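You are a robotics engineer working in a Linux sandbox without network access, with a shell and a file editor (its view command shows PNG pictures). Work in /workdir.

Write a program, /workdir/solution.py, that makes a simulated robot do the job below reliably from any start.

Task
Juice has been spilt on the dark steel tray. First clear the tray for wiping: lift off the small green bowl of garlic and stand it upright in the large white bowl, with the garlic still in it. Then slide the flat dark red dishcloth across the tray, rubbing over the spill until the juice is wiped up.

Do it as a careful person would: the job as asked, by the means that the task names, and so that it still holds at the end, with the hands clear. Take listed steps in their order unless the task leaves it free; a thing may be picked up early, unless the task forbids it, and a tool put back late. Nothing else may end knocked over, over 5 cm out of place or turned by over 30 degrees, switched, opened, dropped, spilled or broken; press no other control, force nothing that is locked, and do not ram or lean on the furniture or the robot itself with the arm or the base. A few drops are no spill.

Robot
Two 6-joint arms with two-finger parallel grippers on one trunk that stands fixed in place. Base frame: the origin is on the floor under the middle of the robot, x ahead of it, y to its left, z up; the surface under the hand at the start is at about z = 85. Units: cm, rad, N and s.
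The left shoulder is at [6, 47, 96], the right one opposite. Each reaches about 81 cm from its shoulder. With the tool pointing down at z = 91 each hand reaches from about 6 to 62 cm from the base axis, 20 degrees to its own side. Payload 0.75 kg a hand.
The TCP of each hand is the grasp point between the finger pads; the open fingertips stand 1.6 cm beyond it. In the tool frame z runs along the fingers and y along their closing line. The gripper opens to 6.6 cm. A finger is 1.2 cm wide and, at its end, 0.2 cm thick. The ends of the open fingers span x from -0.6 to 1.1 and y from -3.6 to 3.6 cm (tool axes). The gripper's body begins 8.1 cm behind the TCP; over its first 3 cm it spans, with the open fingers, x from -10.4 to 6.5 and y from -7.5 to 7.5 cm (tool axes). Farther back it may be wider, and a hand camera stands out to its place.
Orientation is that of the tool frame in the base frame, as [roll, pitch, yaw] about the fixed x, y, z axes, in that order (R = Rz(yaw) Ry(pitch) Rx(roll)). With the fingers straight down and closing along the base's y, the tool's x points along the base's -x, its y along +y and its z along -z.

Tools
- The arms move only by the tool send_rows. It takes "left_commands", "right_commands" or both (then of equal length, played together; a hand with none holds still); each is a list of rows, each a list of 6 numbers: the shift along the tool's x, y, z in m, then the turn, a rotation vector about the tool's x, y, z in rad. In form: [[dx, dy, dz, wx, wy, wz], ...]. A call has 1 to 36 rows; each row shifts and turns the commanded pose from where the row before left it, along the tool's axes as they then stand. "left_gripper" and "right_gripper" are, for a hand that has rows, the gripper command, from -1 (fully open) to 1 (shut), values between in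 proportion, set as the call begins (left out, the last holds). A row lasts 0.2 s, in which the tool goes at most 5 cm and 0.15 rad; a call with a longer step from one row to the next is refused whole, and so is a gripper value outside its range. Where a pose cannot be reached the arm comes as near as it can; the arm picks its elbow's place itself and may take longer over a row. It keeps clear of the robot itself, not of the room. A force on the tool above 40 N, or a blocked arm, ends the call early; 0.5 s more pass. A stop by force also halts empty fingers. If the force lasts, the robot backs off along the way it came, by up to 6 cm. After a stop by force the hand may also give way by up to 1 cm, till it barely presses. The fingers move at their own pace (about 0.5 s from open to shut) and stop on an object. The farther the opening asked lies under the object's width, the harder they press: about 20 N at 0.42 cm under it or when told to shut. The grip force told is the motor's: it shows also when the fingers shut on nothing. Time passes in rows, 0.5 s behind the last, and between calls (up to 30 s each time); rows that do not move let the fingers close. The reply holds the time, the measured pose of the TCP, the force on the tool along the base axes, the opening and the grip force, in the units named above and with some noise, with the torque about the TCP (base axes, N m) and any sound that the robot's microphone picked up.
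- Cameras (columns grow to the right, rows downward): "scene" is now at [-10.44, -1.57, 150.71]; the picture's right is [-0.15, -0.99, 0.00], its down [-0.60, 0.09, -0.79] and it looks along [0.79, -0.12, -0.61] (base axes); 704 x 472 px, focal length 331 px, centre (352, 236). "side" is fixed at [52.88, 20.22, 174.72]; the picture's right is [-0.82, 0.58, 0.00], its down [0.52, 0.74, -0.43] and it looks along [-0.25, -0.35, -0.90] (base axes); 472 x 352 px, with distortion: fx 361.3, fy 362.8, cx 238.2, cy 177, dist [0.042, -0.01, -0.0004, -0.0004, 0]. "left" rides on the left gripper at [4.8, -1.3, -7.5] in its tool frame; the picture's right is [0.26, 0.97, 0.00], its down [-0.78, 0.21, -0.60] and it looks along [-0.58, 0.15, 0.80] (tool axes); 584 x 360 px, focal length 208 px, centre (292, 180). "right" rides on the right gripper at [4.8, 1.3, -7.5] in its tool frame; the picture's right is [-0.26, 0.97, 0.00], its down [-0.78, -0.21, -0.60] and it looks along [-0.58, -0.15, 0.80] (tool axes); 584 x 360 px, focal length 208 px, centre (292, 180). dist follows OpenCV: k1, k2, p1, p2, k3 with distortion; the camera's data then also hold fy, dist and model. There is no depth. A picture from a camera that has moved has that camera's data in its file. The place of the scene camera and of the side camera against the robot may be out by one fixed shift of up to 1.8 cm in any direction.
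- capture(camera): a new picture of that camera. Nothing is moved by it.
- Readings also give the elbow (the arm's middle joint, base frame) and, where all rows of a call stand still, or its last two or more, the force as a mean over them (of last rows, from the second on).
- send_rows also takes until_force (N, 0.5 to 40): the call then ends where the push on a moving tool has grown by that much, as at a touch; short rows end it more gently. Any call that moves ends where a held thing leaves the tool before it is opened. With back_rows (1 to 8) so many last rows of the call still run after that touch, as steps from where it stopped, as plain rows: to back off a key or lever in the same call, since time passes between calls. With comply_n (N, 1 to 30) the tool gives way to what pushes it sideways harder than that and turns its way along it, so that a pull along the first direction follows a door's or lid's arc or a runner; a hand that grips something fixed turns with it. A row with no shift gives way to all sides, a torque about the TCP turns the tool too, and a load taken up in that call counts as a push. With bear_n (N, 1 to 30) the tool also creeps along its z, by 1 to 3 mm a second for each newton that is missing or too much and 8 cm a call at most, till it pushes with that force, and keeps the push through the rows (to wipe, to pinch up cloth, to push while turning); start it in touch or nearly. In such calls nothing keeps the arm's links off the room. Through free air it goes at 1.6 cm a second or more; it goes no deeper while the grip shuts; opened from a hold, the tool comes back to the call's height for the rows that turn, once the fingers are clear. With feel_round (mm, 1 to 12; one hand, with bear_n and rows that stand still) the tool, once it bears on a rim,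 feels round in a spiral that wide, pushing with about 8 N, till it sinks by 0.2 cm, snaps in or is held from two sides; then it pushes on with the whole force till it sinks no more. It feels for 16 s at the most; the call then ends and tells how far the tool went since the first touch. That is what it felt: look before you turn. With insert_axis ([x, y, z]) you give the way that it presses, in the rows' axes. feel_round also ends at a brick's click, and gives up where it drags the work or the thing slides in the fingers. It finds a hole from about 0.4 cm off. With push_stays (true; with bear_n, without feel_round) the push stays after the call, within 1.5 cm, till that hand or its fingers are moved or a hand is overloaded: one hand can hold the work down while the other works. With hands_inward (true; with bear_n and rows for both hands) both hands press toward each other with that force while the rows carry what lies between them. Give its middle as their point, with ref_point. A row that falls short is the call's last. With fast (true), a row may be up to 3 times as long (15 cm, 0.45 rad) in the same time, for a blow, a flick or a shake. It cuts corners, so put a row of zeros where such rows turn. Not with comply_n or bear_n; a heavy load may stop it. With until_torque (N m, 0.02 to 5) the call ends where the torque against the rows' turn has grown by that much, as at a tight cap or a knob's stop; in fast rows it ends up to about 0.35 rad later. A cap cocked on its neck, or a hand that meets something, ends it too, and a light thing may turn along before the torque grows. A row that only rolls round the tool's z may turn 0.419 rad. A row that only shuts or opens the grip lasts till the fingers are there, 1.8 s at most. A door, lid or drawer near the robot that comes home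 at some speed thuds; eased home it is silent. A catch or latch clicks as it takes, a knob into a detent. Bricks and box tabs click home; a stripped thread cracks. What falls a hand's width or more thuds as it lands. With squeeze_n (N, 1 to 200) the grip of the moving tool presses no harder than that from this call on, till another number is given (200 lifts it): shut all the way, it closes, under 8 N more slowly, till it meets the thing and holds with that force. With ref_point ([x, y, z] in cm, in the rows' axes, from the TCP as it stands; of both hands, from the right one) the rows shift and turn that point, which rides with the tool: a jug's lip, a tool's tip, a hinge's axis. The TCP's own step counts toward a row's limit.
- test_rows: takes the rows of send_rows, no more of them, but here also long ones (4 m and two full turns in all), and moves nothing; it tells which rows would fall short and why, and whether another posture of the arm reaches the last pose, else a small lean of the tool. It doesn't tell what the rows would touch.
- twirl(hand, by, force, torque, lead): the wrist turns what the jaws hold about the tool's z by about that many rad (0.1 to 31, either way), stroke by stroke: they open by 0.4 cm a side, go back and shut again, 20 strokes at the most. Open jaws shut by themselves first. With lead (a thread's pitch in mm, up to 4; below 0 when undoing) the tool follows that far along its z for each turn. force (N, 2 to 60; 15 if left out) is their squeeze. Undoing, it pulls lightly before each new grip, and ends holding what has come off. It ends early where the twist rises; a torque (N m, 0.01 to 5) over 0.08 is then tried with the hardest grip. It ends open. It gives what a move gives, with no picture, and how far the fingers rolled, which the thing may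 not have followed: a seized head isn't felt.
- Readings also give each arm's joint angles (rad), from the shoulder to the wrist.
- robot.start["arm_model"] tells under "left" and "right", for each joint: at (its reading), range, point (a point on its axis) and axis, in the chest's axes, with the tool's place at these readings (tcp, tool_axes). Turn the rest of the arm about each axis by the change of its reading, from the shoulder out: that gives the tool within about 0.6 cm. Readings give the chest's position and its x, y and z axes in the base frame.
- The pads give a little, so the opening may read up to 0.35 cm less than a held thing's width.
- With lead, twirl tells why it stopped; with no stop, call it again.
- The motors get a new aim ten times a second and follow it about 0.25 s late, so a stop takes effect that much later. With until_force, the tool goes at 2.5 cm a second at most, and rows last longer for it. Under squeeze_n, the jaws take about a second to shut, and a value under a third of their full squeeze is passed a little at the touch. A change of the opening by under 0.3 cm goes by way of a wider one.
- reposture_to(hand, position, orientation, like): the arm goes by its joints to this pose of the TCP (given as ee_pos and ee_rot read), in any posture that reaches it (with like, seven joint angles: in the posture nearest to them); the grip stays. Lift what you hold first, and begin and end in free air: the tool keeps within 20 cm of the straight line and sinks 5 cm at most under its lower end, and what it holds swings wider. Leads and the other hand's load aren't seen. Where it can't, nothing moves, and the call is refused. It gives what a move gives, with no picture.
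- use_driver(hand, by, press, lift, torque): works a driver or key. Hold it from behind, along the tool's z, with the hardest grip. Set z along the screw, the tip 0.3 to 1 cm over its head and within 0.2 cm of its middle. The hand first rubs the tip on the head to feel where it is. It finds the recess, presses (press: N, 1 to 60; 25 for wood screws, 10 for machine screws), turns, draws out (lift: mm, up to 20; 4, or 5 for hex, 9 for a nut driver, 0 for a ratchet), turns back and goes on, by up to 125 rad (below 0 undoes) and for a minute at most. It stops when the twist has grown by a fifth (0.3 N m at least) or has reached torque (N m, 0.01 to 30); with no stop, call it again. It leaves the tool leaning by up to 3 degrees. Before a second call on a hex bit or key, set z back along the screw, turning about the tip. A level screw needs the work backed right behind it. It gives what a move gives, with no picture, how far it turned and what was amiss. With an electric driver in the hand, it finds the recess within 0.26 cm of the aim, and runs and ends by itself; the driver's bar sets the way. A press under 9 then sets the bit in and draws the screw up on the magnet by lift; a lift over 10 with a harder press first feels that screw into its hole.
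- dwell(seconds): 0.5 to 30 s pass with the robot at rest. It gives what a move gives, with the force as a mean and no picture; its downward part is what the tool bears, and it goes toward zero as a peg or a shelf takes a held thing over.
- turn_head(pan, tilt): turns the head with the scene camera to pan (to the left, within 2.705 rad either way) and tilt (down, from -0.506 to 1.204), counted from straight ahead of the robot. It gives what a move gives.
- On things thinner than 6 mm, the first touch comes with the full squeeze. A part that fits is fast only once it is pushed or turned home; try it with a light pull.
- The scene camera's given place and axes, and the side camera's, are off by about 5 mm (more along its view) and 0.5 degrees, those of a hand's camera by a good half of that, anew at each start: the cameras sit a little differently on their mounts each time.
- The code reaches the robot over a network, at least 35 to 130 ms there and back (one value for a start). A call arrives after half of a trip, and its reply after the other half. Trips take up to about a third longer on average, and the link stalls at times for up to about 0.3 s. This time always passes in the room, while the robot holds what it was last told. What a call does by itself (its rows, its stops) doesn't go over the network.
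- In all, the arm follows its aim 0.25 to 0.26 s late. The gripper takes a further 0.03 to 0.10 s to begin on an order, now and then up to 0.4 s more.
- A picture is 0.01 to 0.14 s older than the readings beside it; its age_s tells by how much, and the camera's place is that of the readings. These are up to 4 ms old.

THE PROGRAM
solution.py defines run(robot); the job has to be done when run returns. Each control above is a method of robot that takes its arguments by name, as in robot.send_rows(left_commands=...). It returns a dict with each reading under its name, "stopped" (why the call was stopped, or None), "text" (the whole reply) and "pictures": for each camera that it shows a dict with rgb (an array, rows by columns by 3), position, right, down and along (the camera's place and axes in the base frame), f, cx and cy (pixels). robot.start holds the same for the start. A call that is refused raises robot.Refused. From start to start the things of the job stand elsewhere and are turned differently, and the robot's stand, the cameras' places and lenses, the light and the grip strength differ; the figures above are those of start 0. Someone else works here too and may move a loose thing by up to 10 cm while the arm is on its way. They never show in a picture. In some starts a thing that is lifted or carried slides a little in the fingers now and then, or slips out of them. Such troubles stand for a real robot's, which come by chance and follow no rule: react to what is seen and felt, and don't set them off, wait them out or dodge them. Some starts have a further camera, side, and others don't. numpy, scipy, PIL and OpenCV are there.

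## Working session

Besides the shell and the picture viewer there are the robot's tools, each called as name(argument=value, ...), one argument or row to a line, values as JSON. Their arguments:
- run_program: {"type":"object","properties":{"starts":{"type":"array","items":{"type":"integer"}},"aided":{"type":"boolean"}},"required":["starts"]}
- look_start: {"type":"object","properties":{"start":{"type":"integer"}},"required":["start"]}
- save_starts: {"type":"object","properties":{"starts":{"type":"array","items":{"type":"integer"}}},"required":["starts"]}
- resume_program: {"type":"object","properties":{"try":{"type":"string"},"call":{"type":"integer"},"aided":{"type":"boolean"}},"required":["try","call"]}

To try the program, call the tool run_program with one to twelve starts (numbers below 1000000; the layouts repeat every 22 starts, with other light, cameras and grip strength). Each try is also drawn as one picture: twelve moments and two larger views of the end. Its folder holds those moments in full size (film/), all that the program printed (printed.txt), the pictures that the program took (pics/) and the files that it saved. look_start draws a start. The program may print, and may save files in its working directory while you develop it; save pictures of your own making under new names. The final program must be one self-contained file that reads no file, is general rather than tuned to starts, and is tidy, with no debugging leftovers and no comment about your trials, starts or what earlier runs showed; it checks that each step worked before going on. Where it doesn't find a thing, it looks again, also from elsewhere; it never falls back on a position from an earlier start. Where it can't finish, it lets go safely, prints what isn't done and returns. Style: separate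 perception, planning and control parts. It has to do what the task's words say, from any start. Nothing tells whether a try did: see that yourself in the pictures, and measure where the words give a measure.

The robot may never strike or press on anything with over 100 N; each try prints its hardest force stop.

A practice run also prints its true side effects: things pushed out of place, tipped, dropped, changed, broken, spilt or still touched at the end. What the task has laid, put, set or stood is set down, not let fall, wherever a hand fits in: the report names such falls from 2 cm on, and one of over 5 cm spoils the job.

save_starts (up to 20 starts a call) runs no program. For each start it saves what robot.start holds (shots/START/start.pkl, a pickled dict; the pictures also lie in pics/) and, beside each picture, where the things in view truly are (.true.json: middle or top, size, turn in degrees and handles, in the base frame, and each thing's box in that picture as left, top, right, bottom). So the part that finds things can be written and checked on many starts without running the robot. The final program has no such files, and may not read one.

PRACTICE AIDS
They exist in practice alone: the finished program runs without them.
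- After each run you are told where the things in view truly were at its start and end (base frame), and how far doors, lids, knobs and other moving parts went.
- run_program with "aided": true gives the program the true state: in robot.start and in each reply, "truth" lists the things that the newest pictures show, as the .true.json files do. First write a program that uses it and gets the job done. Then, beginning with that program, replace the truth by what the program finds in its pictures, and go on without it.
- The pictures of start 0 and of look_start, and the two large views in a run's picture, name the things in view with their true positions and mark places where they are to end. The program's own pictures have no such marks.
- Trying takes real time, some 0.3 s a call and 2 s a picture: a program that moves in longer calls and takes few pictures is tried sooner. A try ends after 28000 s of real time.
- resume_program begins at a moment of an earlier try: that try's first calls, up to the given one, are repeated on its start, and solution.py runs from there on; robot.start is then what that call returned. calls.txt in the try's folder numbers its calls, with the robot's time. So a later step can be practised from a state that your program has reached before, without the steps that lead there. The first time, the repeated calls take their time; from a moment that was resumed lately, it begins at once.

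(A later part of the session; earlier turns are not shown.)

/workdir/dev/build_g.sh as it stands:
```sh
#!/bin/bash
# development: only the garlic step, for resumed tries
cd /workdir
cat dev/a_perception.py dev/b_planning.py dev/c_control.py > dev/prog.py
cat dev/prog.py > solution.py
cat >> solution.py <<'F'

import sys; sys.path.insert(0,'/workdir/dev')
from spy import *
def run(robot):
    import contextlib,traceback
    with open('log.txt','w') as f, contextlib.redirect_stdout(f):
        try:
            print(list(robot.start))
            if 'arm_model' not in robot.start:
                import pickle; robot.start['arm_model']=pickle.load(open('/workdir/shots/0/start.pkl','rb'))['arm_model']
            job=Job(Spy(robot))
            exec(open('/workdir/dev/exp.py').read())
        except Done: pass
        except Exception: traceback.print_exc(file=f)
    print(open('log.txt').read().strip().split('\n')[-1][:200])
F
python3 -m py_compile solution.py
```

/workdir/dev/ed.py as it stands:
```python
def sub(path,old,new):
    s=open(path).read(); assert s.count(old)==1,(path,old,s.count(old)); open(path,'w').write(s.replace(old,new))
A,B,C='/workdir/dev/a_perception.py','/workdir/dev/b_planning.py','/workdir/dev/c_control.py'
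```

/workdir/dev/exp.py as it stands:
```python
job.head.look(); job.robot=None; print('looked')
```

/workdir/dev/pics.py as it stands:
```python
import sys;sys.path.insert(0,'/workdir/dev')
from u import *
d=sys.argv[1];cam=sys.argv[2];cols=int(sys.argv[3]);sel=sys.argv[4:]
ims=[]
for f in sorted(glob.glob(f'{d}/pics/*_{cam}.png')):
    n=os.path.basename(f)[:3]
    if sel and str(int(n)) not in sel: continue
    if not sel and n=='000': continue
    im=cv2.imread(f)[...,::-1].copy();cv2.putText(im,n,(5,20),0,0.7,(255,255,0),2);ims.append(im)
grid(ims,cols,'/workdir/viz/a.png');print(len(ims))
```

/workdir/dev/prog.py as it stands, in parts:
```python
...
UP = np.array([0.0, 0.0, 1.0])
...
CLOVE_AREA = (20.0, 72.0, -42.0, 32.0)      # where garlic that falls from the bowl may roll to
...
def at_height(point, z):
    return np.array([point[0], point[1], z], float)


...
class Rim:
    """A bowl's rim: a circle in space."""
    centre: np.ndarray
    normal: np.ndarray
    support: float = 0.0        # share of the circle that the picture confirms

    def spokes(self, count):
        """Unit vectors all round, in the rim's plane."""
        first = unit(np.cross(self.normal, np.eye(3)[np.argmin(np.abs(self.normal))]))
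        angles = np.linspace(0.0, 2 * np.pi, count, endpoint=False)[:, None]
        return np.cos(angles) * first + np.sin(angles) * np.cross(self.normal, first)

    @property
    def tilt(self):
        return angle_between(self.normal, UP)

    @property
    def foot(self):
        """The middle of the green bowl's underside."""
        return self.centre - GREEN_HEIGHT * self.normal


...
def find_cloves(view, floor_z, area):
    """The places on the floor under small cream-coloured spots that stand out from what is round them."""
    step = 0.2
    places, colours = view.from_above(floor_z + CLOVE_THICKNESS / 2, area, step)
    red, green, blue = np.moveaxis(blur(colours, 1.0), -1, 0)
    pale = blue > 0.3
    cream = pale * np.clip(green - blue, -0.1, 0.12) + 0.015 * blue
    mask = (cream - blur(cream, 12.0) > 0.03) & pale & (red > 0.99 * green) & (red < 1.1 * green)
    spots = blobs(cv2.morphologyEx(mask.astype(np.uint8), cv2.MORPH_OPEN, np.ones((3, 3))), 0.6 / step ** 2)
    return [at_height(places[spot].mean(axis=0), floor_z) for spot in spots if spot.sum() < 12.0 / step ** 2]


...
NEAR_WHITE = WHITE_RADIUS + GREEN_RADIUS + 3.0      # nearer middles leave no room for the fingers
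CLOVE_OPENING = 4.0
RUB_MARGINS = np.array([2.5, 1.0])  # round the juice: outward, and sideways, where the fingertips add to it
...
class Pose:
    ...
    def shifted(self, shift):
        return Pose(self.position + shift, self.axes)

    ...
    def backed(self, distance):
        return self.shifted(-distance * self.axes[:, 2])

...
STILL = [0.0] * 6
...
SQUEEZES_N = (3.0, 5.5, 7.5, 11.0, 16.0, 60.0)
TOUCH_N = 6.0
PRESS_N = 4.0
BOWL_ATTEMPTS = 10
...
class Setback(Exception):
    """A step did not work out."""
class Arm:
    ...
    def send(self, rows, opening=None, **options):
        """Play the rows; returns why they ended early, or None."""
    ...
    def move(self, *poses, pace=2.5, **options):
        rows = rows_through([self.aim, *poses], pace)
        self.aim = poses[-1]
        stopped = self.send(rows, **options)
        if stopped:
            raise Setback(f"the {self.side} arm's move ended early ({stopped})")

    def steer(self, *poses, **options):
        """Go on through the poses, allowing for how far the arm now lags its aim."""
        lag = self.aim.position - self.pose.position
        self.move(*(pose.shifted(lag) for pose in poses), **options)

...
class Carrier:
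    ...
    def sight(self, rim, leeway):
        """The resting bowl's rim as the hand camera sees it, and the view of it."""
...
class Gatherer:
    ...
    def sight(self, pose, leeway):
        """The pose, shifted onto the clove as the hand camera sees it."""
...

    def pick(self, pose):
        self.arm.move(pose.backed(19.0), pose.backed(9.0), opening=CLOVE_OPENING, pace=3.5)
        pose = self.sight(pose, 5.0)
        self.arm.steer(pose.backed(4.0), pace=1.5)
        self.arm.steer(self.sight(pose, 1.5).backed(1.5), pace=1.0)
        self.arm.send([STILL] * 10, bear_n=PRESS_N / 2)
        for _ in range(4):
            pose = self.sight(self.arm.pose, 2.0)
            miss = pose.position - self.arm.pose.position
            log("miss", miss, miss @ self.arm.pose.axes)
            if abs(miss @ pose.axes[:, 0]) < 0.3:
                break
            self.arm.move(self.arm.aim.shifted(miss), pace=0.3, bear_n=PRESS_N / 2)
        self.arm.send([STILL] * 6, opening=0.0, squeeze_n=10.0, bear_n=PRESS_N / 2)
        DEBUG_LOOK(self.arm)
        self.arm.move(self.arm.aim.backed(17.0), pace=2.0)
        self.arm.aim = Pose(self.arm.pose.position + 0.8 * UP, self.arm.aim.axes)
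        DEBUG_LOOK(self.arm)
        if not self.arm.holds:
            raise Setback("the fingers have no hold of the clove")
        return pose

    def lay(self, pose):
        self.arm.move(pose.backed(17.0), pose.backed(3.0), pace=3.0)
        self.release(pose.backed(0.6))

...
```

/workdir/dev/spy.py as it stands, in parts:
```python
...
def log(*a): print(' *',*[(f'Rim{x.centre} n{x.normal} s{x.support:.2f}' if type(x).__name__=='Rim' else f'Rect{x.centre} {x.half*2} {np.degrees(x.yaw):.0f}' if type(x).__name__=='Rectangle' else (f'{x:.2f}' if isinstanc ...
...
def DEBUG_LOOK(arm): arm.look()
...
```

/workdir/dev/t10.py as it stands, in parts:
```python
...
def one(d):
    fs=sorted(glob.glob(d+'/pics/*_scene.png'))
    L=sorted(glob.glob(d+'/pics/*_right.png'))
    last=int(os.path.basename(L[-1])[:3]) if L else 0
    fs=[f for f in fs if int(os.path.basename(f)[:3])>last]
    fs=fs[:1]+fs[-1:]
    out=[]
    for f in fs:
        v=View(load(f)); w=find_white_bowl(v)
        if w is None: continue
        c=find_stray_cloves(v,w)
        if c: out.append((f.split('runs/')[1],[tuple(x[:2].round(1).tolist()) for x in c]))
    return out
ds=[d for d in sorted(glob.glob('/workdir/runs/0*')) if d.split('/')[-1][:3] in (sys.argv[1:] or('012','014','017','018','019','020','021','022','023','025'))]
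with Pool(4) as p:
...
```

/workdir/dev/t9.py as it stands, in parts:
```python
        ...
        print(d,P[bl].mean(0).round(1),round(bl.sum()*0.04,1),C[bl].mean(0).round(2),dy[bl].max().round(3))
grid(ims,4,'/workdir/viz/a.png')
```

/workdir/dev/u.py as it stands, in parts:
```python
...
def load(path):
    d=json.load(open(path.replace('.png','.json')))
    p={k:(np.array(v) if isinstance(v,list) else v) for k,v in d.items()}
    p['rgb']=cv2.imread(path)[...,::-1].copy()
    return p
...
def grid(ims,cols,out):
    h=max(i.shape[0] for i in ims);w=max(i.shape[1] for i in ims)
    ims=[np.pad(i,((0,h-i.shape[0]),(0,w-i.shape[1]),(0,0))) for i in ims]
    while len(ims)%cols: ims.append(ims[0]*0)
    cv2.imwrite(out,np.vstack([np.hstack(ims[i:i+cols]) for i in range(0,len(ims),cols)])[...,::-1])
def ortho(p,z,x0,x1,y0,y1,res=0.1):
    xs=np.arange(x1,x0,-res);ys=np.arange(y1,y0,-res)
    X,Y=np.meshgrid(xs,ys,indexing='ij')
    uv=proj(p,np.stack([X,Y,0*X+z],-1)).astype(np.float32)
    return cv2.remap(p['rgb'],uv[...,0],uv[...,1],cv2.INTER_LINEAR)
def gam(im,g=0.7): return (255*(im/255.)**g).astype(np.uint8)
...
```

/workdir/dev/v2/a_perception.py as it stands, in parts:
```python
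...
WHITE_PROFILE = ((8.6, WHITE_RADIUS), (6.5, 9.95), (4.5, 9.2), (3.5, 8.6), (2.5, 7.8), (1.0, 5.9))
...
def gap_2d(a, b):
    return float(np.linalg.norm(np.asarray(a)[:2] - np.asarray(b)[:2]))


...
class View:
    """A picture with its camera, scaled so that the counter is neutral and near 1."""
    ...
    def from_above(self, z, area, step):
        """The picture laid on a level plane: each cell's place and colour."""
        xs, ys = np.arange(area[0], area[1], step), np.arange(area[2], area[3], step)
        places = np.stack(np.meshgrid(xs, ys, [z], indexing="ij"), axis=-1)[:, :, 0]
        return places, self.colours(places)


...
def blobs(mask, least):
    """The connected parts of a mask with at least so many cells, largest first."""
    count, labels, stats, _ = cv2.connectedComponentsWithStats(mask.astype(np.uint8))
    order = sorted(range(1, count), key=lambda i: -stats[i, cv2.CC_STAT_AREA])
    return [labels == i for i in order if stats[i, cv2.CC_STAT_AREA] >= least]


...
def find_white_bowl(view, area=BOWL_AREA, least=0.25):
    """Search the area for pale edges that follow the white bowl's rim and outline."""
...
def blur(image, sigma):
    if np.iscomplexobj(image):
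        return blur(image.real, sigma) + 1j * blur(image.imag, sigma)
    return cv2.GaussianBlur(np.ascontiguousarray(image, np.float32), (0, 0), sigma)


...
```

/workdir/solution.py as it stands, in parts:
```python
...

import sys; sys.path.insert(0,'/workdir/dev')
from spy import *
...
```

resume_program(
  try="017_start6",
  call=68,
)

```text
start 6: the program ran to its end; ended at 81 s after 2 calls; force stops 0; side effects: spilled 7 ml or g; something was spilt; picture: runs/027_start6/film.png
truly, at the start (base frame, cm): green bowl middle [56.5, 5.1, 88.0], turned -90.0 degrees; mince bowl top [43.1, -26.7, 85.7], turned 172.0 degrees; dark red dishcloth middle [41.7, 1.8, 86.0], its own corners [[35.6, 8.3, 85.7], [35.5, -4.2, 85.7], [36.0, -4.5, 86.3], [35.9, 8.0, 86.3]], 52% lying open; cooker power key middle [35.3, 36.4, 91.0], slid to -0.0 (shut 0.0, open 0.2); dark steel tray middle [50.5, 13.1, 85.8], turned -90.0 degrees; cooker more key middle [35.3, 39.7, 91.0], slid to -0.0 (shut 0.0, open 0.2); large white bowl middle [43.1, -26.7, 89.3], turned 172.0 degrees; chopper cord middle [57.8, 22.8, 95.5]; cooker less key middle [35.3, 42.8, 91.0], slid to -0.0 (shut 0.0, open 0.2)
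truly, at the end (base frame, cm): green bowl middle [44.7, -26.7, 88.5], turned -16.0 degrees; mince bowl top [43.1, -26.7, 85.7], turned 172.0 degrees; dark red dishcloth middle [41.7, 1.8, 86.0], its own corners [[35.6, 8.3, 85.7], [35.5, -4.2, 85.7], [36.0, -4.5, 86.3], [35.9, 8.0, 86.3]], 52% lying open; large white bowl middle [43.1, -26.7, 89.3], turned 172.0 degrees; brown bowl middle [29.5, -50.5, 87.6], turned -90.0 degrees; cooker more key middle [35.3, 39.7, 91.0], slid to -0.0 (shut 0.0, open 0.2); cooker less key middle [35.3, 42.8, 91.0], slid to -0.0 (shut 0.0, open 0.2); cooker power key middle [35.3, 36.4, 91.0], slid to -0.0 (shut 0.0, open 0.2); soup spoon middle [36.0, -62.0, 85.9], turned -2.0 degrees; teal chopper lid middle [33.1, 73.1, 99.2], turned -66.0 degrees; steel stock pot middle [55.5, 47.4, 100.5], turned -90.0 degrees; top right drawer unit drawer middle [48.2, -52.5, 72.1], slid to 0.0 (shut 0.0, open 49.5); cooker plug middle [75.2, -29.0, 92.8], turned -90.0 degrees; black induction cooker middle [50.7, 47.3, 88.0], turned -90.0 degrees; chopper plug middle [75.2, -18.0, 92.8], turned -90.0 degrees; steel chopper bowl middle [33.1, 73.1, 91.6], turned -66.0 degrees
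truly, parts that move: cooker power key slides from 0 (shut) to 2 (open) mm: -0 at the start, -0 to -0 on the way, -0 at the end; cooker more key slides from 0 (shut) to 2 (open) mm: -0 at the start, -0 to -0 on the way, -0 at the end; cooker less key slides from 0 (shut) to 2 (open) mm: -0 at the start, -0 to -0 on the way, -0 at the end; top right drawer unit drawer slides from 0 (shut) to 495 (open) mm: 0 at the start, 0 to 0 on the way, 0 at the end
looked
```

resume_program(
  try="017_start5",
  call=69,
)

```text
start 5: the program ran to its end; ended at 78 s after 2 calls; force stops 0; side effects: spilled 4 ml or g; something was spilt; picture: runs/028_start5/film.png
truly, at the start (base frame, cm): green bowl middle [56.5, 5.1, 88.0], turned -90.0 degrees; mince bowl top [46.1, -29.6, 85.7], turned -73.0 degrees; dark red dishcloth middle [41.7, 1.8, 86.0], its own corners [[35.6, 8.2, 85.7], [35.5, -4.2, 85.7], [36.0, -4.5, 86.3], [35.9, 8.0, 86.3]], 52% lying open; crescent key middle [31.8, 72.4, 117.3], slid to -0.0 (shut 0.0, open 0.3); round middle key middle [33.1, 73.1, 117.3], slid to -0.0 (shut 0.0, open 0.3); pulse key middle [34.4, 73.8, 117.3], slid to -0.0 (shut 0.0, open 0.3); teal chopper motor middle [31.2, 72.1, 108.3], turned -152.0 degrees; teal chopper lid middle [33.1, 73.1, 99.2], turned -66.0 degrees; steel chopper bowl middle [33.1, 73.1, 91.6], turned -66.0 degrees; white chopper spindle middle [33.1, 73.1, 93.1], turned -90.0 degrees; large white bowl middle [46.1, -29.6, 89.3], turned -73.0 degrees; cooker less key middle [35.3, 42.8, 91.0], slid to -0.0 (shut 0.0, open 0.2); cooker more key middle [35.3, 39.7, 91.0], slid to -0.0 (shut 0.0, open 0.2); steel stock pot middle [55.5, 47.4, 100.5], turned -90.0 degrees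; cooker power key middle [35.3, 36.4, 91.0], slid to -0.0 (shut 0.0, open 0.2); black induction cooker middle [50.7, 47.3, 88.0], turned -90.0 degrees
truly, at the end (base frame, cm): green bowl middle [47.0, -28.5, 88.3], turned -91.0 degrees; mince bowl top [46.0, -29.7, 85.7], turned -71.0 degrees; dark red dishcloth middle [41.7, 1.8, 86.0], its own corners [[35.6, 8.2, 85.7], [35.5, -4.2, 85.7], [36.0, -4.5, 86.3], [35.9, 8.0, 86.3]], 52% lying open; large white bowl middle [46.0, -29.7, 89.3], turned -71.0 degrees; brown bowl middle [29.5, -50.5, 87.6], turned -90.0 degrees; cooker more key middle [35.3, 39.7, 91.0], slid to -0.0 (shut 0.0, open 0.2); cooker less key middle [35.3, 42.8, 91.0], slid to -0.0 (shut 0.0, open 0.2); cooker power key middle [35.3, 36.4, 91.0], slid to -0.0 (shut 0.0, open 0.2); soup spoon middle [36.0, -62.0, 85.9], turned -2.0 degrees; crescent key middle [31.8, 72.4, 117.3], slid to -0.0 (shut 0.0, open 0.3); teal chopper motor middle [31.2, 72.1, 108.3], turned -152.0 degrees; round middle key middle [33.1, 73.1, 117.3], slid to -0.0 (shut 0.0, open 0.3); top right drawer unit drawer middle [48.2, -52.5, 72.1], slid to 0.0 (shut 0.0, open 49.5); pulse key middle [34.4, 73.8, 117.3], slid to -0.0 (shut 0.0, open 0.3); cooker plug middle [75.2, -29.0, 92.8], turned -90.0 degrees; teal chopper lid middle [33.1, 73.1, 99.2], turned -66.0 degrees
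truly, parts that move: crescent key slides from 0 (shut) to 3 (open) mm: -0 at the start, -0 to -0 on the way, -0 at the end; round middle key slides from 0 (shut) to 3 (open) mm: -0 at the start, -0 to -0 on the way, -0 at the end; pulse key slides from 0 (shut) to 3 (open) mm: -0 at the start, -0 to -0 on the way, -0 at the end; cooker less key slides from 0 (shut) to 2 (open) mm: -0 at the start, -0 to -0 on the way, -0 at the end; cooker more key slides from 0 (shut) to 2 (open) mm: -0 at the start, -0 to -0 on the way, -0 at the end; cooker power key slides from 0 (shut) to 2 (open) mm: -0 at the start, -0 to -0 on the way, -0 at the end; top right drawer unit drawer slides from 0 (shut) to 495 (open) mm: 0 at the start, 0 to 0 on the way, 0 at the end
looked
```

resume_program(
  try="026_start1021",
  call=128,
)

```text
start 1021: the program ran to its end; ended at 172 s after 2 calls; force stops 0; side effects: red cloth was laid on the spill, not wiped over it; picture: runs/029_start1021/film.png
truly, at the start (base frame, cm): green bowl middle [56.5, 5.1, 88.0], turned -90.0 degrees; mince bowl top [46.5, -26.5, 85.7], turned -29.0 degrees; dark red dishcloth middle [41.7, 1.8, 86.0], its own corners [[35.6, 8.2, 85.7], [35.5, -4.2, 85.7], [36.0, -4.5, 86.3], [35.9, 8.0, 86.3]], 52% lying open; large white bowl middle [46.5, -26.5, 89.3], turned -29.0 degrees; cooker power key middle [35.3, 36.4, 91.0], slid to -0.0 (shut 0.0, open 0.2); cooker more key middle [35.3, 39.7, 91.0], slid to -0.0 (shut 0.0, open 0.2); dark steel tray middle [50.5, 13.1, 85.8], turned -90.0 degrees; chopper cord middle [57.8, 22.8, 95.5]; cooker less key middle [35.3, 42.8, 91.0], slid to -0.0 (shut 0.0, open 0.2); brown bowl middle [29.5, -50.5, 87.6], turned -90.0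 degrees
truly, at the end (base frame, cm): green bowl middle [47.3, -25.7, 88.3], turned -111.0 degrees; mince bowl top [46.5, -26.5, 85.7], turned -29.0 degrees; dark red dishcloth middle [40.8, 2.0, 86.0], its own corners [[34.7, 8.5, 85.7], [34.5, -4.0, 85.7], [35.0, -4.3, 86.3], [35.0, 8.2, 86.3]], 53% lying open; cooker more key middle [35.3, 39.7, 91.0], slid to -0.0 (shut 0.0, open 0.2); cooker less key middle [35.3, 42.8, 91.0], slid to -0.0 (shut 0.0, open 0.2); cooker power key middle [35.3, 36.4, 91.0], slid to -0.0 (shut 0.0, open 0.2); brown bowl middle [29.5, -50.5, 87.6], turned -90.0 degrees; teal chopper lid middle [33.1, 73.1, 99.2], turned -66.0 degrees; steel stock pot middle [55.5, 47.4, 100.5], turned -90.0 degrees; large white bowl middle [46.5, -26.5, 89.3], turned -29.0 degrees; black induction cooker middle [50.7, 47.3, 88.0], turned -90.0 degrees; soup spoon middle [36.0, -62.0, 85.9], turned -2.0 degrees; steel chopper bowl middle [33.1, 73.1, 91.6], turned -66.0 degrees; chopper cord middle [57.6, 22.8, 95.4]
truly, parts that move: cooker power key slides from 0 (shut) to 2 (open) mm: -0 at the start, -0 to -0 on the way, -0 at the end; cooker more key slides from 0 (shut) to 2 (open) mm: -0 at the start, -0 to -0 on the way, -0 at the end; cooker less key slides from 0 (shut) to 2 (open) mm: -0 at the start, -0 to -0 on the way, -0 at the end; top right drawer unit drawer slides from 0 (shut) to 495 (open) mm: 0 at the start, 0 to 0 on the way, 0 at the end
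looked
```

```bash
cd /workdir && cp dev/final_v2.py solution.py; ls runs/017_start6/pics | grep png | tail -8 | tr '\n' ' '; python3 - <<'E'
import sys;sys.path.insert(0,'/workdir/dev')
from u import *
ims=[]
for f in ['025_start1021/pics/077_scene.png','025_start1021/pics/254_scene.png']+[sorted(glob.glob(f'/workdir/runs/017_start6/pics/*_{c}.png'))[-1].split('runs/')[1] for c in ('scene','side') if glob.glob(f'/workdir/runs/017_start6/pics/*_{c}.png')]:
    im=gam(ortho(load('/workdir/runs/'+f),85.7,24,78,-52,33,0.15),0.9).copy()
    cv2.putText(im,f,(5,20),0,0.5,(255,0,255),1);ims.append(im)
for d in ('017_start6','017_start5'):
    ims.append(cv2.imread(sorted(glob.glob(f'/workdir/runs/{d}/pics/*_right.png'))[-1])[...,::-1].copy())
grid(ims,3,'/workdir/viz/a.png')
E
```

```text
064_scene.png 066_right.png 068_right.png 071_right.png 073_right.png 077_scene.png 078_side.png 080_right.png 
```

View /workdir/viz/a.png

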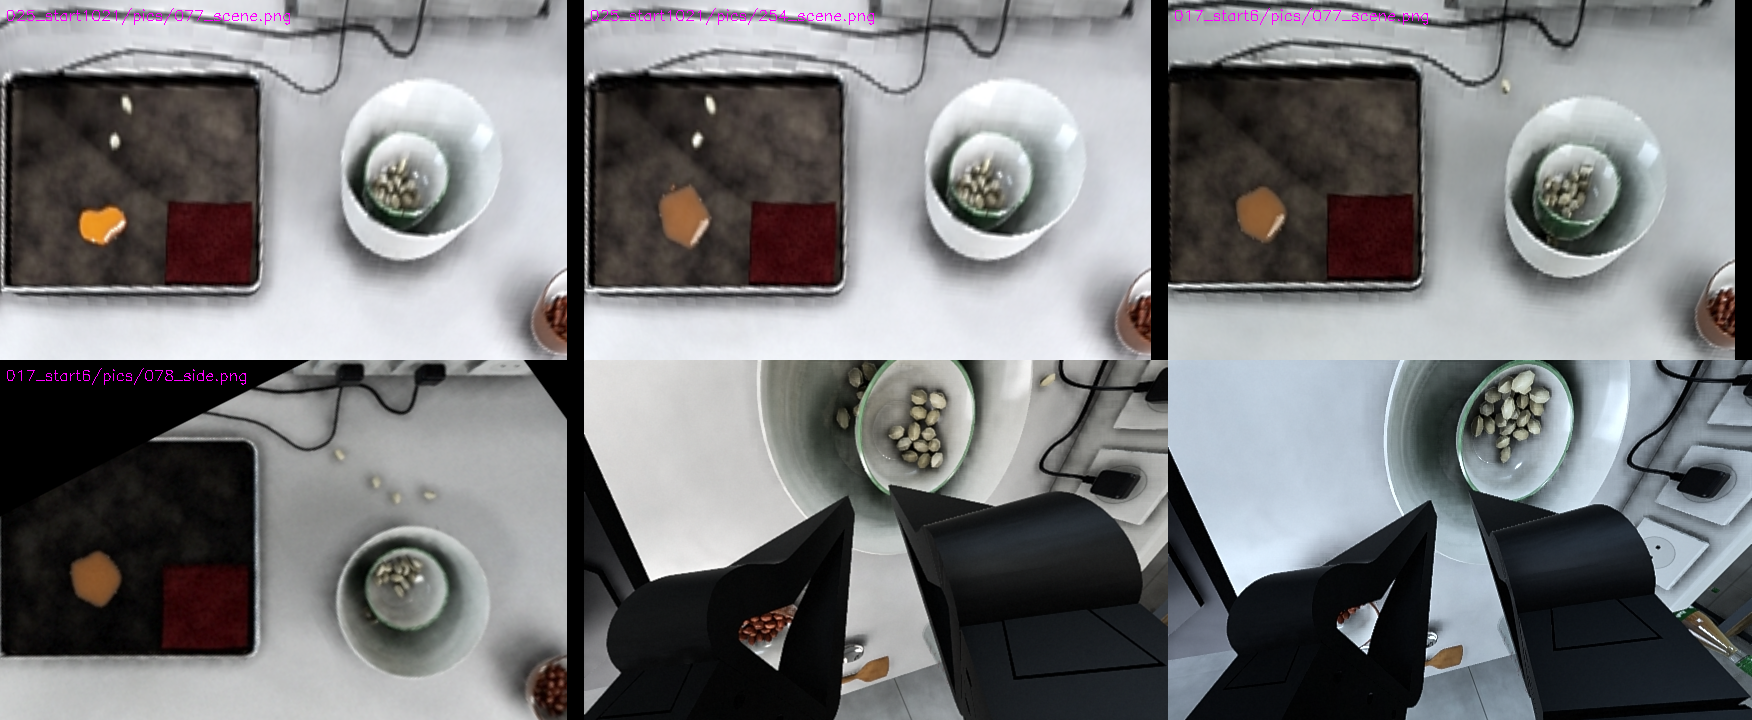

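```bash
cd /workdir && cat > dev/t11.py <<'E'
import sys;sys.path.insert(0,'/workdir/dev')
from u import *
from a_perception import *
from multiprocessing import Pool
np.set_printoptions(precision=2,suppress=True,linewidth=200)
def cand(view,w):
    step=0.2
    places, colours = view.from_above(86.0, CLOVE_AREA, step)
    red, green, blue = np.moveaxis(blur(colours, 1.0), -1, 0)
    cream=np.clip(green-blue,-.1,.12); c=cream-blur(cream,12.); b=blue-blur(blue,12.)
    sc=c+0.025*b
    mask=(sc>0.028)&(blue>0.3)&(red>0.99*green)&(red<1.1*green)
    out=[]
    for s in blobs(cv2.morphologyEx(mask.astype(np.uint8), cv2.MORPH_OPEN, np.ones((3, 3))),0.5/step**2):
        p=places[s].mean(0); ray=(p-view.origin)/(p[2]-view.origin[2])
        if any(gap_2d(p+(85+h-p[2])*ray,w.centre)<r+1 for h,r in WHITE_PROFILE): continue
        out.append(f'{p[:2]} a{s.sum()*.04:.1f} sc{sc[s].max():.3f} c{c[s].max():.3f} b{b[s].max():.2f} blue{blue[s].mean():.2f} rg{(red/green)[s].mean():.2f} e{np.ptp(places[s],axis=0)[:2]}')
    return out
def one(d):
    fs=sorted(glob.glob(d+'/pics/*_scene.png'))
    L=sorted(glob.glob(d+'/pics/*_right.png'))
    last=int(os.path.basename(L[-1])[:3]) if L else 0
    fs=[f for f in fs if int(os.path.basename(f)[:3])>last] or fs[-1:]
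    out=[]
    for f in sorted(set(fs[:1]+fs[-1:])):
        v=View(load(f)); w=find_white_bowl(v)
        if w is not None: out+=[f.split('runs/')[1].replace('/pics','')[:-10]+' '+x for x in cand(v,w)]
    return out
ds=[d for d in sorted(glob.glob('/workdir/runs/0*')) if d.split('/')[-1][:3] in ('012','014','017','018','019','020','021','022','023','025','026')]
with Pool(4) as p:
    for o in p.map(one,ds):
        for x in o: print(x)
E
python3 dev/t11.py 2>/dev/null | head -60
```

```text
012_start10/048 [71. 12.] a0.6 sc0.041 c0.025 b0.68 blue0.99 rg1.00 e[0.4 0.8]
012_start10/072 [71.07 16.92] a0.8 sc0.042 c0.026 b0.65 blue0.93 rg1.01 e[0.6 1. ]
012_start11/040 [66.33  7.98] a10.0 sc0.049 c0.049 b0.38 blue0.63 rg1.04 e[4.2 4.4]
012_start11/066 [66.28  8.62] a7.6 sc0.049 c0.047 b0.39 blue0.66 rg1.04 e[4.2 2.8]
012_start11/066 [66.51  6.09] a2.9 sc0.047 c0.045 b0.15 blue0.60 rg1.04 e[2.  1.6]
017_start5/076 [ 53.47 -10.85] a2.8 sc0.106 c0.106 b0.06 blue0.72 rg1.02 e[2.2 1.2]
017_start5/076 [46.38 -9.49] a1.9 sc0.087 c0.081 b0.26 blue0.87 rg1.01 e[1.6 1. ]
017_start6/077 [ 64.66 -17.61] a3.4 sc0.099 c0.095 b0.18 blue0.76 rg1.02 e[2.2 1.6]
018_start10/085 [70.95 -5.03] a1.2 sc0.039 c0.024 b0.63 blue1.00 rg1.01 e[0.6 1.6]
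018_start10/085 [71.  12.7] a1.0 sc0.038 c0.022 b0.68 blue1.01 rg1.01 e[0.4 1.4]
018_start10/085 [71.   6.9] a0.7 sc0.038 c0.021 b0.70 blue1.07 rg1.01 e[0.4 1. ]
018_start10/085 [71. 18.] a0.6 sc0.040 c0.024 b0.66 blue0.96 rg1.01 e[0.4 0.8]
018_start10/136 [71.  12.4] a1.1 sc0.040 c0.024 b0.68 blue1.03 rg1.01 e[0.4 1.6]
018_start18/050 [67.32 13.19] a1.6 sc0.054 c0.042 b0.50 blue0.91 rg1.03 e[0.6 2.4]
018_start18/050 [67.4  9.3] a1.0 sc0.053 c0.041 b0.52 blue0.98 rg1.03 e[0.4 1.4]
018_start18/050 [67.4  5. ] a0.8 sc0.053 c0.041 b0.49 blue0.97 rg1.04 e[0.4 1.2]
018_start18/103 [67.31 13.2 ] a1.6 sc0.054 c0.042 b0.50 blue0.90 rg1.04 e[0.6 2.4]
018_start18/103 [67.4  9.5] a1.0 sc0.057 c0.044 b0.52 blue0.98 rg1.03 e[0.4 1.4]
018_start18/103 [67.4  4.9] a0.7 sc0.051 c0.039 b0.48 blue0.97 rg1.04 e[0.4 1. ]
018_start19/050 [68.8 19.3] a1.0 sc0.039 c0.027 b0.60 blue0.96 rg1.02 e[0.4 1.4]
018_start19/050 [68.8 13.6] a0.8 sc0.037 c0.023 b0.59 blue1.06 rg1.03 e[0.4 1.2]
018_start19/050 [69.  -3.2] a0.8 sc0.036 c0.024 b0.54 blue1.04 rg1.02 e[0.4 1.2]
018_start19/050 [36.   2.2] a0.6 sc0.042 c0.033 b0.42 blue0.64 rg1.05 e[0.4 0.8]
018_start19/103 [36.   2.2] a0.6 sc0.045 c0.033 b0.50 blue0.75 rg1.03 e[0.4 0.8]
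018_start8/091 [44.22 -6.52] a0.8 sc0.046 c0.040 b0.28 blue0.67 rg1.01 e[0.8 0.6]
019_start110/045 [67.92  0.88] a0.6 sc0.038 c0.027 b0.45 blue0.97 rg1.01 e[0.6 0.6]
021_start131/052 [52. -2.] a0.8 sc0.032 c0.029 b0.14 blue0.37 rg1.07 e[0.8 0.8]
021_start131/105 [52.94 -2.95] a2.0 sc0.038 c0.035 b0.18 blue0.35 rg1.06 e[1.8 1.4]
021_start131/105 [ 48.47 -10.34] a1.1 sc0.033 c0.033 b0.09 blue0.33 rg1.07 e[1.4 0.6]
021_start131/105 [52.67 -1.2 ] a0.7 sc0.038 c0.035 b0.19 blue0.34 rg1.06 e[0.6 0.8]
023_start1013/100 [35.2  2.6] a0.6 sc0.044 c0.032 b0.46 blue0.76 rg1.03 e[0.4 0.8]
023_start1020/083 [71.7 18.9] a0.6 sc0.040 c0.020 b0.81 blue0.90 rg1.01 e[0.2 1.4]
023_start1020/083 [71.7 13.6] a0.6 sc0.042 c0.021 b0.87 blue0.92 rg1.01 e[0.2 1.2]
023_start1020/133 [71.7 23.4] a0.7 sc0.033 c0.017 b0.77 blue0.82 rg1.00 e[0.2 1.6]
023_start1020/133 [71.7 18.9] a0.6 sc0.038 c0.017 b0.84 blue0.93 rg1.01 e[0.2 1.4]
023_start1021/073 [61.81 13.84] a3.1 sc0.097 c0.082 b0.64 blue0.57 rg1.05 e[2.4 1.4]
023_start1021/073 [56.35 15.52] a2.2 sc0.077 c0.060 b0.79 blue0.72 rg1.03 e[1.8 1. ]
023_start1021/123 [61.9  13.84] a3.0 sc0.095 c0.080 b0.63 blue0.58 rg1.04 e[2.2 1.4]
023_start1021/123 [58.  14.8] a2.2 sc0.078 c0.060 b0.77 blue0.71 rg1.03 e[1.6 1.2]
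023_start1023/083 [40.1  8.7] a1.0 sc0.048 c0.035 b0.55 blue0.73 rg1.04 e[0.6 1.4]
023_start1023/083 [40.   1.7] a0.7 sc0.040 c0.031 b0.42 blue0.65 rg1.05 e[0.4 1. ]
023_start1023/083 [40.   4.7] a0.7 sc0.045 c0.035 b0.41 blue0.66 rg1.06 e[0.4 1. ]
023_start1023/083 [71.6 -4.8] a0.6 sc0.044 c0.027 b0.66 blue1.03 rg1.01 e[0.4 0.8]
023_start1023/132 [71.53 -4.94] a0.9 sc0.042 c0.026 b0.67 blue1.01 rg1.01 e[0.6 1. ]
023_start1023/132 [40.   1.7] a0.7 sc0.043 c0.032 b0.46 blue0.71 rg1.03 e[0.4 1. ]
023_start1023/132 [40.   4.9] a0.7 sc0.044 c0.034 b0.47 blue0.71 rg1.03 e[0.4 1. ]
023_start1023/132 [40.   8.4] a0.6 sc0.048 c0.035 b0.53 blue0.79 rg1.03 e[0.4 0.8]
025_start1021/077 [61.79 13.82] a3.5 sc0.099 c0.083 b0.67 blue0.58 rg1.05 e[2.4 1.6]
025_start1021/077 [56.32 15.6 ] a2.6 sc0.082 c0.066 b0.75 blue0.66 rg1.03 e[1.8 1.2]
025_start1021/254 [61.74 13.82] a3.6 sc0.100 c0.084 b0.67 blue0.60 rg1.04 e[2.6 1.6]
025_start1021/254 [56.58 15.87] a2.8 sc0.056 c0.042 b0.81 blue0.65 rg1.04 e[2.  1.4]
026_start1021/135 [61.44 13.45] a3.3 sc0.081 c0.062 b0.74 blue0.63 rg1.04 e[2.4 1.4]
026_start1021/176 [71.35 -7.16] a1.7 sc0.073 c0.073 b0.03 blue0.69 rg1.02 e[1.  1.4]
```

```bash
cd /workdir && python3 - <<'E'
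import sys;sys.path.insert(0,'/workdir/dev')
from ed import *
s=open(A).read()
a=s.index('    pale = blue > 0.3\n');b=s.index('    return [at_height(places[spot]')
s=s[:a]+'''    cream = np.clip(green - blue, -0.1, 0.12) + 0.025 * blue
    mask = (cream - blur(cream, 12.0) > 0.033) & (blue > 0.3) & (red > 0.99 * green) & (red < 1.1 * green)
    disc = cv2.getStructuringElement(cv2.MORPH_ELLIPSE, (5, 5))     # wider than the glints on the tray's edge
    spots = blobs(cv2.morphologyEx(mask.astype(np.uint8), cv2.MORPH_OPEN, disc), 1.0 / step ** 2)
'''+s[b:]
open(A,'w').write(s)
s=open(C).read()
a=s.index('    def pick(self, pose):');b=s.index('    def lay(self, pose):')
s=s[:a]+'''    def touch_down(self):
        """Sink to the floor and take the push off again, so that shutting does not drag the tray."""
        self.arm.send([STILL] * 10, bear_n=PRESS_N / 2)
        self.arm.move(self.arm.aim.backed(1.5))

    def straddle(self, pose):
        """Set the fingertips down to either side of the clove; if they land amiss, lift and correct."""
        self.arm.move(pose.backed(19.0), pose.backed(9.0), opening=CLOVE_OPENING, pace=3.5)
        pose = self.sight(pose, 5.0)
        self.arm.steer(pose.backed(4.0), pace=1.5)
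        self.arm.steer(self.sight(pose, 1.5).backed(1.5), pace=1.0)
        for _ in range(4):
            self.touch_down()
            miss = self.sight(self.arm.pose, 2.0).position - self.arm.pose.position
            log("miss", miss, miss @ self.arm.pose.axes)
            if np.all(np.abs(miss @ pose.axes[:, :2]) < (0.35, 0.6)):
                return
            corrected = self.arm.aim.shifted(0.8 * miss)
            self.arm.move(self.arm.aim.backed(4.0), corrected.backed(4.0), corrected.backed(1.0), pace=1.0)
        raise Setback("the fingers do not come round the clove")

    def pick(self, pose):
        self.straddle(pose)
        self.arm.send([STILL], opening=0.0, squeeze_n=CLOVE_SQUEEZE_N)
        DEBUG_LOOK(self.arm)
        pose = self.arm.pose
        self.arm.move(self.arm.aim.backed(17.0), pace=2.0)
        self.arm.aim = Pose(self.arm.pose.position + 0.8 * UP, self.arm.aim.axes)
        DEBUG_LOOK(self.arm)
        if self.arm.opening < 0.3:
            raise Setback("the fingers have no hold of the clove")
        return pose

'''+s[b:]
open(C,'w').write(s)
sub(C,'''    @property
    def holds(self):
        return self.reading[self.side + "_width"] > 0.12 and''','''    @property
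    def opening(self):
        return self.reading[self.side + "_width"]

    @property
    def holds(self):
        return self.opening > 0.12 and''')
sub(C,'''TOUCH_N = 6.0
''','''CLOVE_SQUEEZE_N = 3.0               # a harder squeeze shoots a clove out of the fingers
TOUCH_N = 6.0
''')
sub(B,'CLOVE_OPENING = 4.0','CLOVE_OPENING = 3.8')
E
python3 dev/t10.py 012 014 017 018 019 020 021 022 023 025 026; echo "job.repeat(job.garlic_step, 10); print('left', job.strays)" > dev/exp.py; dev/build_g.sh
```

```text
012_start11/pics/040_scene.png [(66.3, 8.5), (66.6, 6.2)]
012_start11/pics/066_scene.png [(66.4, 8.6), (66.5, 6.1)]
023_start1021/pics/073_scene.png [(61.9, 13.8), (56.3, 15.5)]
023_start1021/pics/123_scene.png [(61.9, 13.8), (58.0, 14.8)]
025_start1021/pics/077_scene.png [(61.8, 13.8), (56.3, 15.6)]
025_start1021/pics/254_scene.png [(61.7, 13.8), (56.7, 15.8)]
026_start1021/pics/135_scene.png [(61.4, 13.5)]
026_start1021/pics/176_scene.png [(71.4, -7.2)]
63
```

resume_program(
  try="023_start1021",
  call=61,
)

```text
start 1021: the program ran to its end; ended at 159 s after 53 calls; force stops 0; side effects: something was spilt; picture: runs/030_start1021/film.png
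truly, at the start (base frame, cm): green bowl middle [56.5, 5.1, 88.0], turned -90.0 degrees; mince bowl top [46.5, -26.5, 85.7], turned -29.0 degrees; dark red dishcloth middle [41.7, 1.8, 86.0], its own corners [[35.6, 8.2, 85.7], [35.5, -4.2, 85.7], [36.0, -4.5, 86.3], [35.9, 8.0, 86.3]], 52% lying open; large white bowl middle [46.5, -26.5, 89.3], turned -29.0 degrees; cooker power key middle [35.3, 36.4, 91.0], slid to -0.0 (shut 0.0, open 0.2); cooker more key middle [35.3, 39.7, 91.0], slid to -0.0 (shut 0.0, open 0.2); dark steel tray middle [50.5, 13.1, 85.8], turned -90.0 degrees; chopper cord middle [57.8, 22.8, 95.5]; cooker less key middle [35.3, 42.8, 91.0], slid to -0.0 (shut 0.0, open 0.2); brown bowl middle [29.5, -50.5, 87.6], turned -90.0 degrees
truly, at the end (base frame, cm): green bowl middle [47.3, -25.7, 88.3], turned -111.0 degrees; mince bowl top [46.5, -26.5, 85.7], turned -29.0 degrees; dark red dishcloth middle [41.5, 1.8, 86.0], its own corners [[35.5, 8.4, 85.7], [35.2, -4.1, 85.7], [35.7, -4.4, 86.3], [35.7, 8.1, 86.3]], 52% lying open; cooker more key middle [35.3, 39.7, 91.0], slid to -0.0 (shut 0.0, open 0.2); cooker less key middle [35.3, 42.8, 91.0], slid to -0.0 (shut 0.0, open 0.2); cooker power key middle [35.3, 36.4, 91.0], slid to -0.0 (shut 0.0, open 0.2); brown bowl middle [29.5, -50.5, 87.6], turned -90.0 degrees; teal chopper lid middle [33.1, 73.1, 99.2], turned -66.0 degrees; large white bowl middle [46.5, -26.5, 89.3], turned -29.0 degrees; steel stock pot middle [55.5, 47.4, 100.5], turned -90.0 degrees; black induction cooker middle [50.7, 47.3, 88.0], turned -90.0 degrees; soup spoon middle [36.0, -62.0, 85.9], turned -2.0 degrees; steel chopper bowl middle [33.1, 73.1, 91.6], turned -66.0 degrees; chopper cord middle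 [57.8, 22.8, 95.5]
truly, parts that move: cooker power key slides from 0 (shut) to 2 (open) mm: -0 at the start, -0 to -0 on the way, -0 at the end; cooker more key slides from 0 (shut) to 2 (open) mm: -0 at the start, -0 to -0 on the way, -0 at the end; cooker less key slides from 0 (shut) to 2 (open) mm: -0 at the start, -0 to -0 on the way, -0 at the end
left [array([56.33, 15.68, 85.4 ])]
```

```bash
cd /workdir && cut -c1-100 runs/030_start1021/log.txt | tail -n +2 | grep -v "capture\|\* clove" | head -120;  ls runs/030_start1021/pics | grep png | tr '\n' ' '
```

```text
 * strays [61.8 13.8 85.4] [56.31 15.59 85.4 ]
3 l 17 t 83.4 [53.24, 17.5, 95.68] F [4.1, -2.2, 6.8] w 3.8 0.1 q4 1.251 
5 l 4 t 85.0 [54.88, 16.86, 90.0] F [-17.2, 10.1, -0.3] w 3.8 0.1 q4 1.234 
7 l 3 t 86.3 [57.03, 16.08, 88.19] F [-20.0, 11.9, -2.0] w 3.8 0.2 q4 1.122 
8 l 10 t 88.9 [57.49, 15.81, 87.33] F [-19.5, 10.9, 6.5] w 3.8 0.1 q4 1.101 
9 l 1 t 89.7 [57.48, 15.81, 87.34] F [10.9, -7.6, 0.8] w 3.8 0.0 q4 1.101 
 * miss [-1.07  0.49  0.  ] [ 1.1  -0.15 -0.39]
11 l 10 t 92.4 [55.92, 16.86, 88.99] F [-13.4, 8.4, 1.6] w 3.8 0.1 q4 1.196 
12 l 10 t 95.0 [56.4, 16.57, 87.39] F [-14.1, 9.1, 1.3] w 3.8 0.1 q4 1.18 
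13 l 1 t 95.8 [56.21, 16.68, 87.32] F [13.0, -8.3, -2.0] w 3.8 0.0 q4 1.18 
Looking afresh: the clove is no longer where it was.
15 l 11 t 98.8 [54.38, 17.76, 98.92] F [-0.7, 1.2, -8.8] w 3.8 0.1 q4 1.042 
16 l 15 t 102.4 [22.26, 39.38, 109.68] F [7.1, -5.3, 5.4] w 3.8 0.0 q4 1.976 
 * strays [61.82 13.86 85.4 ] [56.33 15.61 85.4 ]
18 l 17 t 107.3 [53.8, 17.33, 91.86] F [-7.4, 3.4, 0.6] w 3.8 0.1 q4 1.283 
20 l 2 t 108.5 [55.57, 16.63, 90.45] F [-18.8, 11.6, -2.0] w 3.8 0.1 q4 1.192 
22 l 3 t 109.8 [56.2, 16.37, 88.27] F [-17.7, 10.5, 0.7] w 3.8 0.2 q4 1.171 
23 l 10 t 112.4 [56.82, 16.05, 87.32] F [-19.6, 11.8, 5.9] w 3.8 0.1 q4 1.15 
24 l 1 t 113.2 [56.8, 16.06, 87.32] F [11.5, -7.4, 0.1] w 3.8 0.0 q4 1.148 
 * miss [-0.3  0.3  0. ] [ 0.39  0.09 -0.14]
26 l 10 t 115.9 [55.82, 16.84, 89.04] F [-17.8, 10.2, 0.2] w 3.8 0.0 q4 1.197 
27 l 10 t 118.5 [56.28, 16.57, 87.43] F [-17.2, 10.2, 1.4] w 3.8 0.0 q4 1.183 
28 l 1 t 119.3 [56.1, 16.71, 87.37] F [12.0, -7.3, -2.9] w 3.8 0.1 q4 1.183 
Looking afresh: the clove is no longer where it was.
30 l 11 t 122.3 [54.26, 17.84, 99.0] F [-1.4, 2.4, -8.9] w 3.8 0.1 q4 1.051 
31 l 14 t 125.7 [23.44, 38.25, 106.26] F [10.0, -3.7, 5.4] w 3.8 0.0 q4 2.066 
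 * strays [61.7 13.8 85.4] [56.33 15.61 85.4 ]
33 l 17 t 130.6 [54.66, 16.35, 88.39] F [-16.7, 11.4, 0.1] w 3.8 0.1 q4 1.253 
35 l 4 t 132.1 [53.74, 20.72, 89.08] F [19.4, -11.5, -1.1] w 3.8 0.0 q4 1.4 
Looking afresh: the clove is no longer where it was.
37 l 10 t 134.8 [52.36, 22.02, 99.6] F [-1.5, -0.4, -9.2] w 3.8 0.0 q4 1.278 
38 l 14 t 138.2 [23.27, 38.84, 106.89] F [9.1, -3.4, 5.8] w 3.8 0.1 q4 2.053 
 * strays [61.73 13.83 85.4 ] [56.33 15.61 85.4 ]
40 l 18 t 143.3 [58.49, 15.64, 87.53] F [-16.8, 10.3, 1.1] w 3.8 0.1 q4 1.257 
42 l 3 t 144.7 [61.72, 15.44, 90.3] F [-22.5, 12.0, -1.8] w 3.8 0.1 q4 1.025 
44 l 3 t 146.0 [61.77, 14.9, 88.76] F [4.6, -2.5, 6.7] w 3.8 0.0 q4 1.033 
45 l 10 t 148.6 [62.11, 14.64, 87.38] F [-20.7, 12.1, 3.9] w 3.8 0.0 q4 1.007 
46 l 1 t 149.4 [61.91, 14.76, 87.4] F [24.2, -12.4, 2.1] w 3.8 0.1 q4 1.021 
 * miss [-0.37  0.17  0.  ] [ 0.35 -0.04 -0.19]
48 l 1 t 152.3 [61.57, 14.64, 87.32] F [10.2, -6.0, -0.6] w 0.0 0.1 q4 1.033 
50 l 9 t 154.8 [54.74, 18.88, 101.51] F [15.1, -10.4, 1.3] w 0.0 0.0 q4 1.258 
Looking afresh: the fingers have no hold of the clove.
52 l 17 t 158.9 [20.94, 40.19, 114.29] F [8.2, -2.8, 8.5] w 0.0 0.1 q4 1.822 
 * strays [56.33 15.68 85.4 ]
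left [array([56.33, 15.68, 85.4 ])]
077_scene.png 079_left.png 082_left.png 087_left.png 092_left.png 096_scene.png 098_left.png 101_left.png 105_left.png 110_left.png 114_scene.png 116_left.png 118_left.png 122_scene.png 124_left.png 126_left.png 131_left.png 133_left.png 136_left.png 138_scene.png 
```

```bash
cd /workdir && cp dev/final_v2.py solution.py && python3 dev/pics.py runs/030_start1021 left 3 87 92 105 110 131 133 136 && python3 - <<'E'
import sys;sys.path.insert(0,'/workdir/dev')
from u import *
a=cv2.imread('/workdir/viz/a.png')
b=cv2.imread('/workdir/runs/030_start1021/pics/138_scene.png')
a[720:1080,584:584+704]=b[:360]
cv2.imwrite('/workdir/viz/a.png',a)
E
```

```text
7
```

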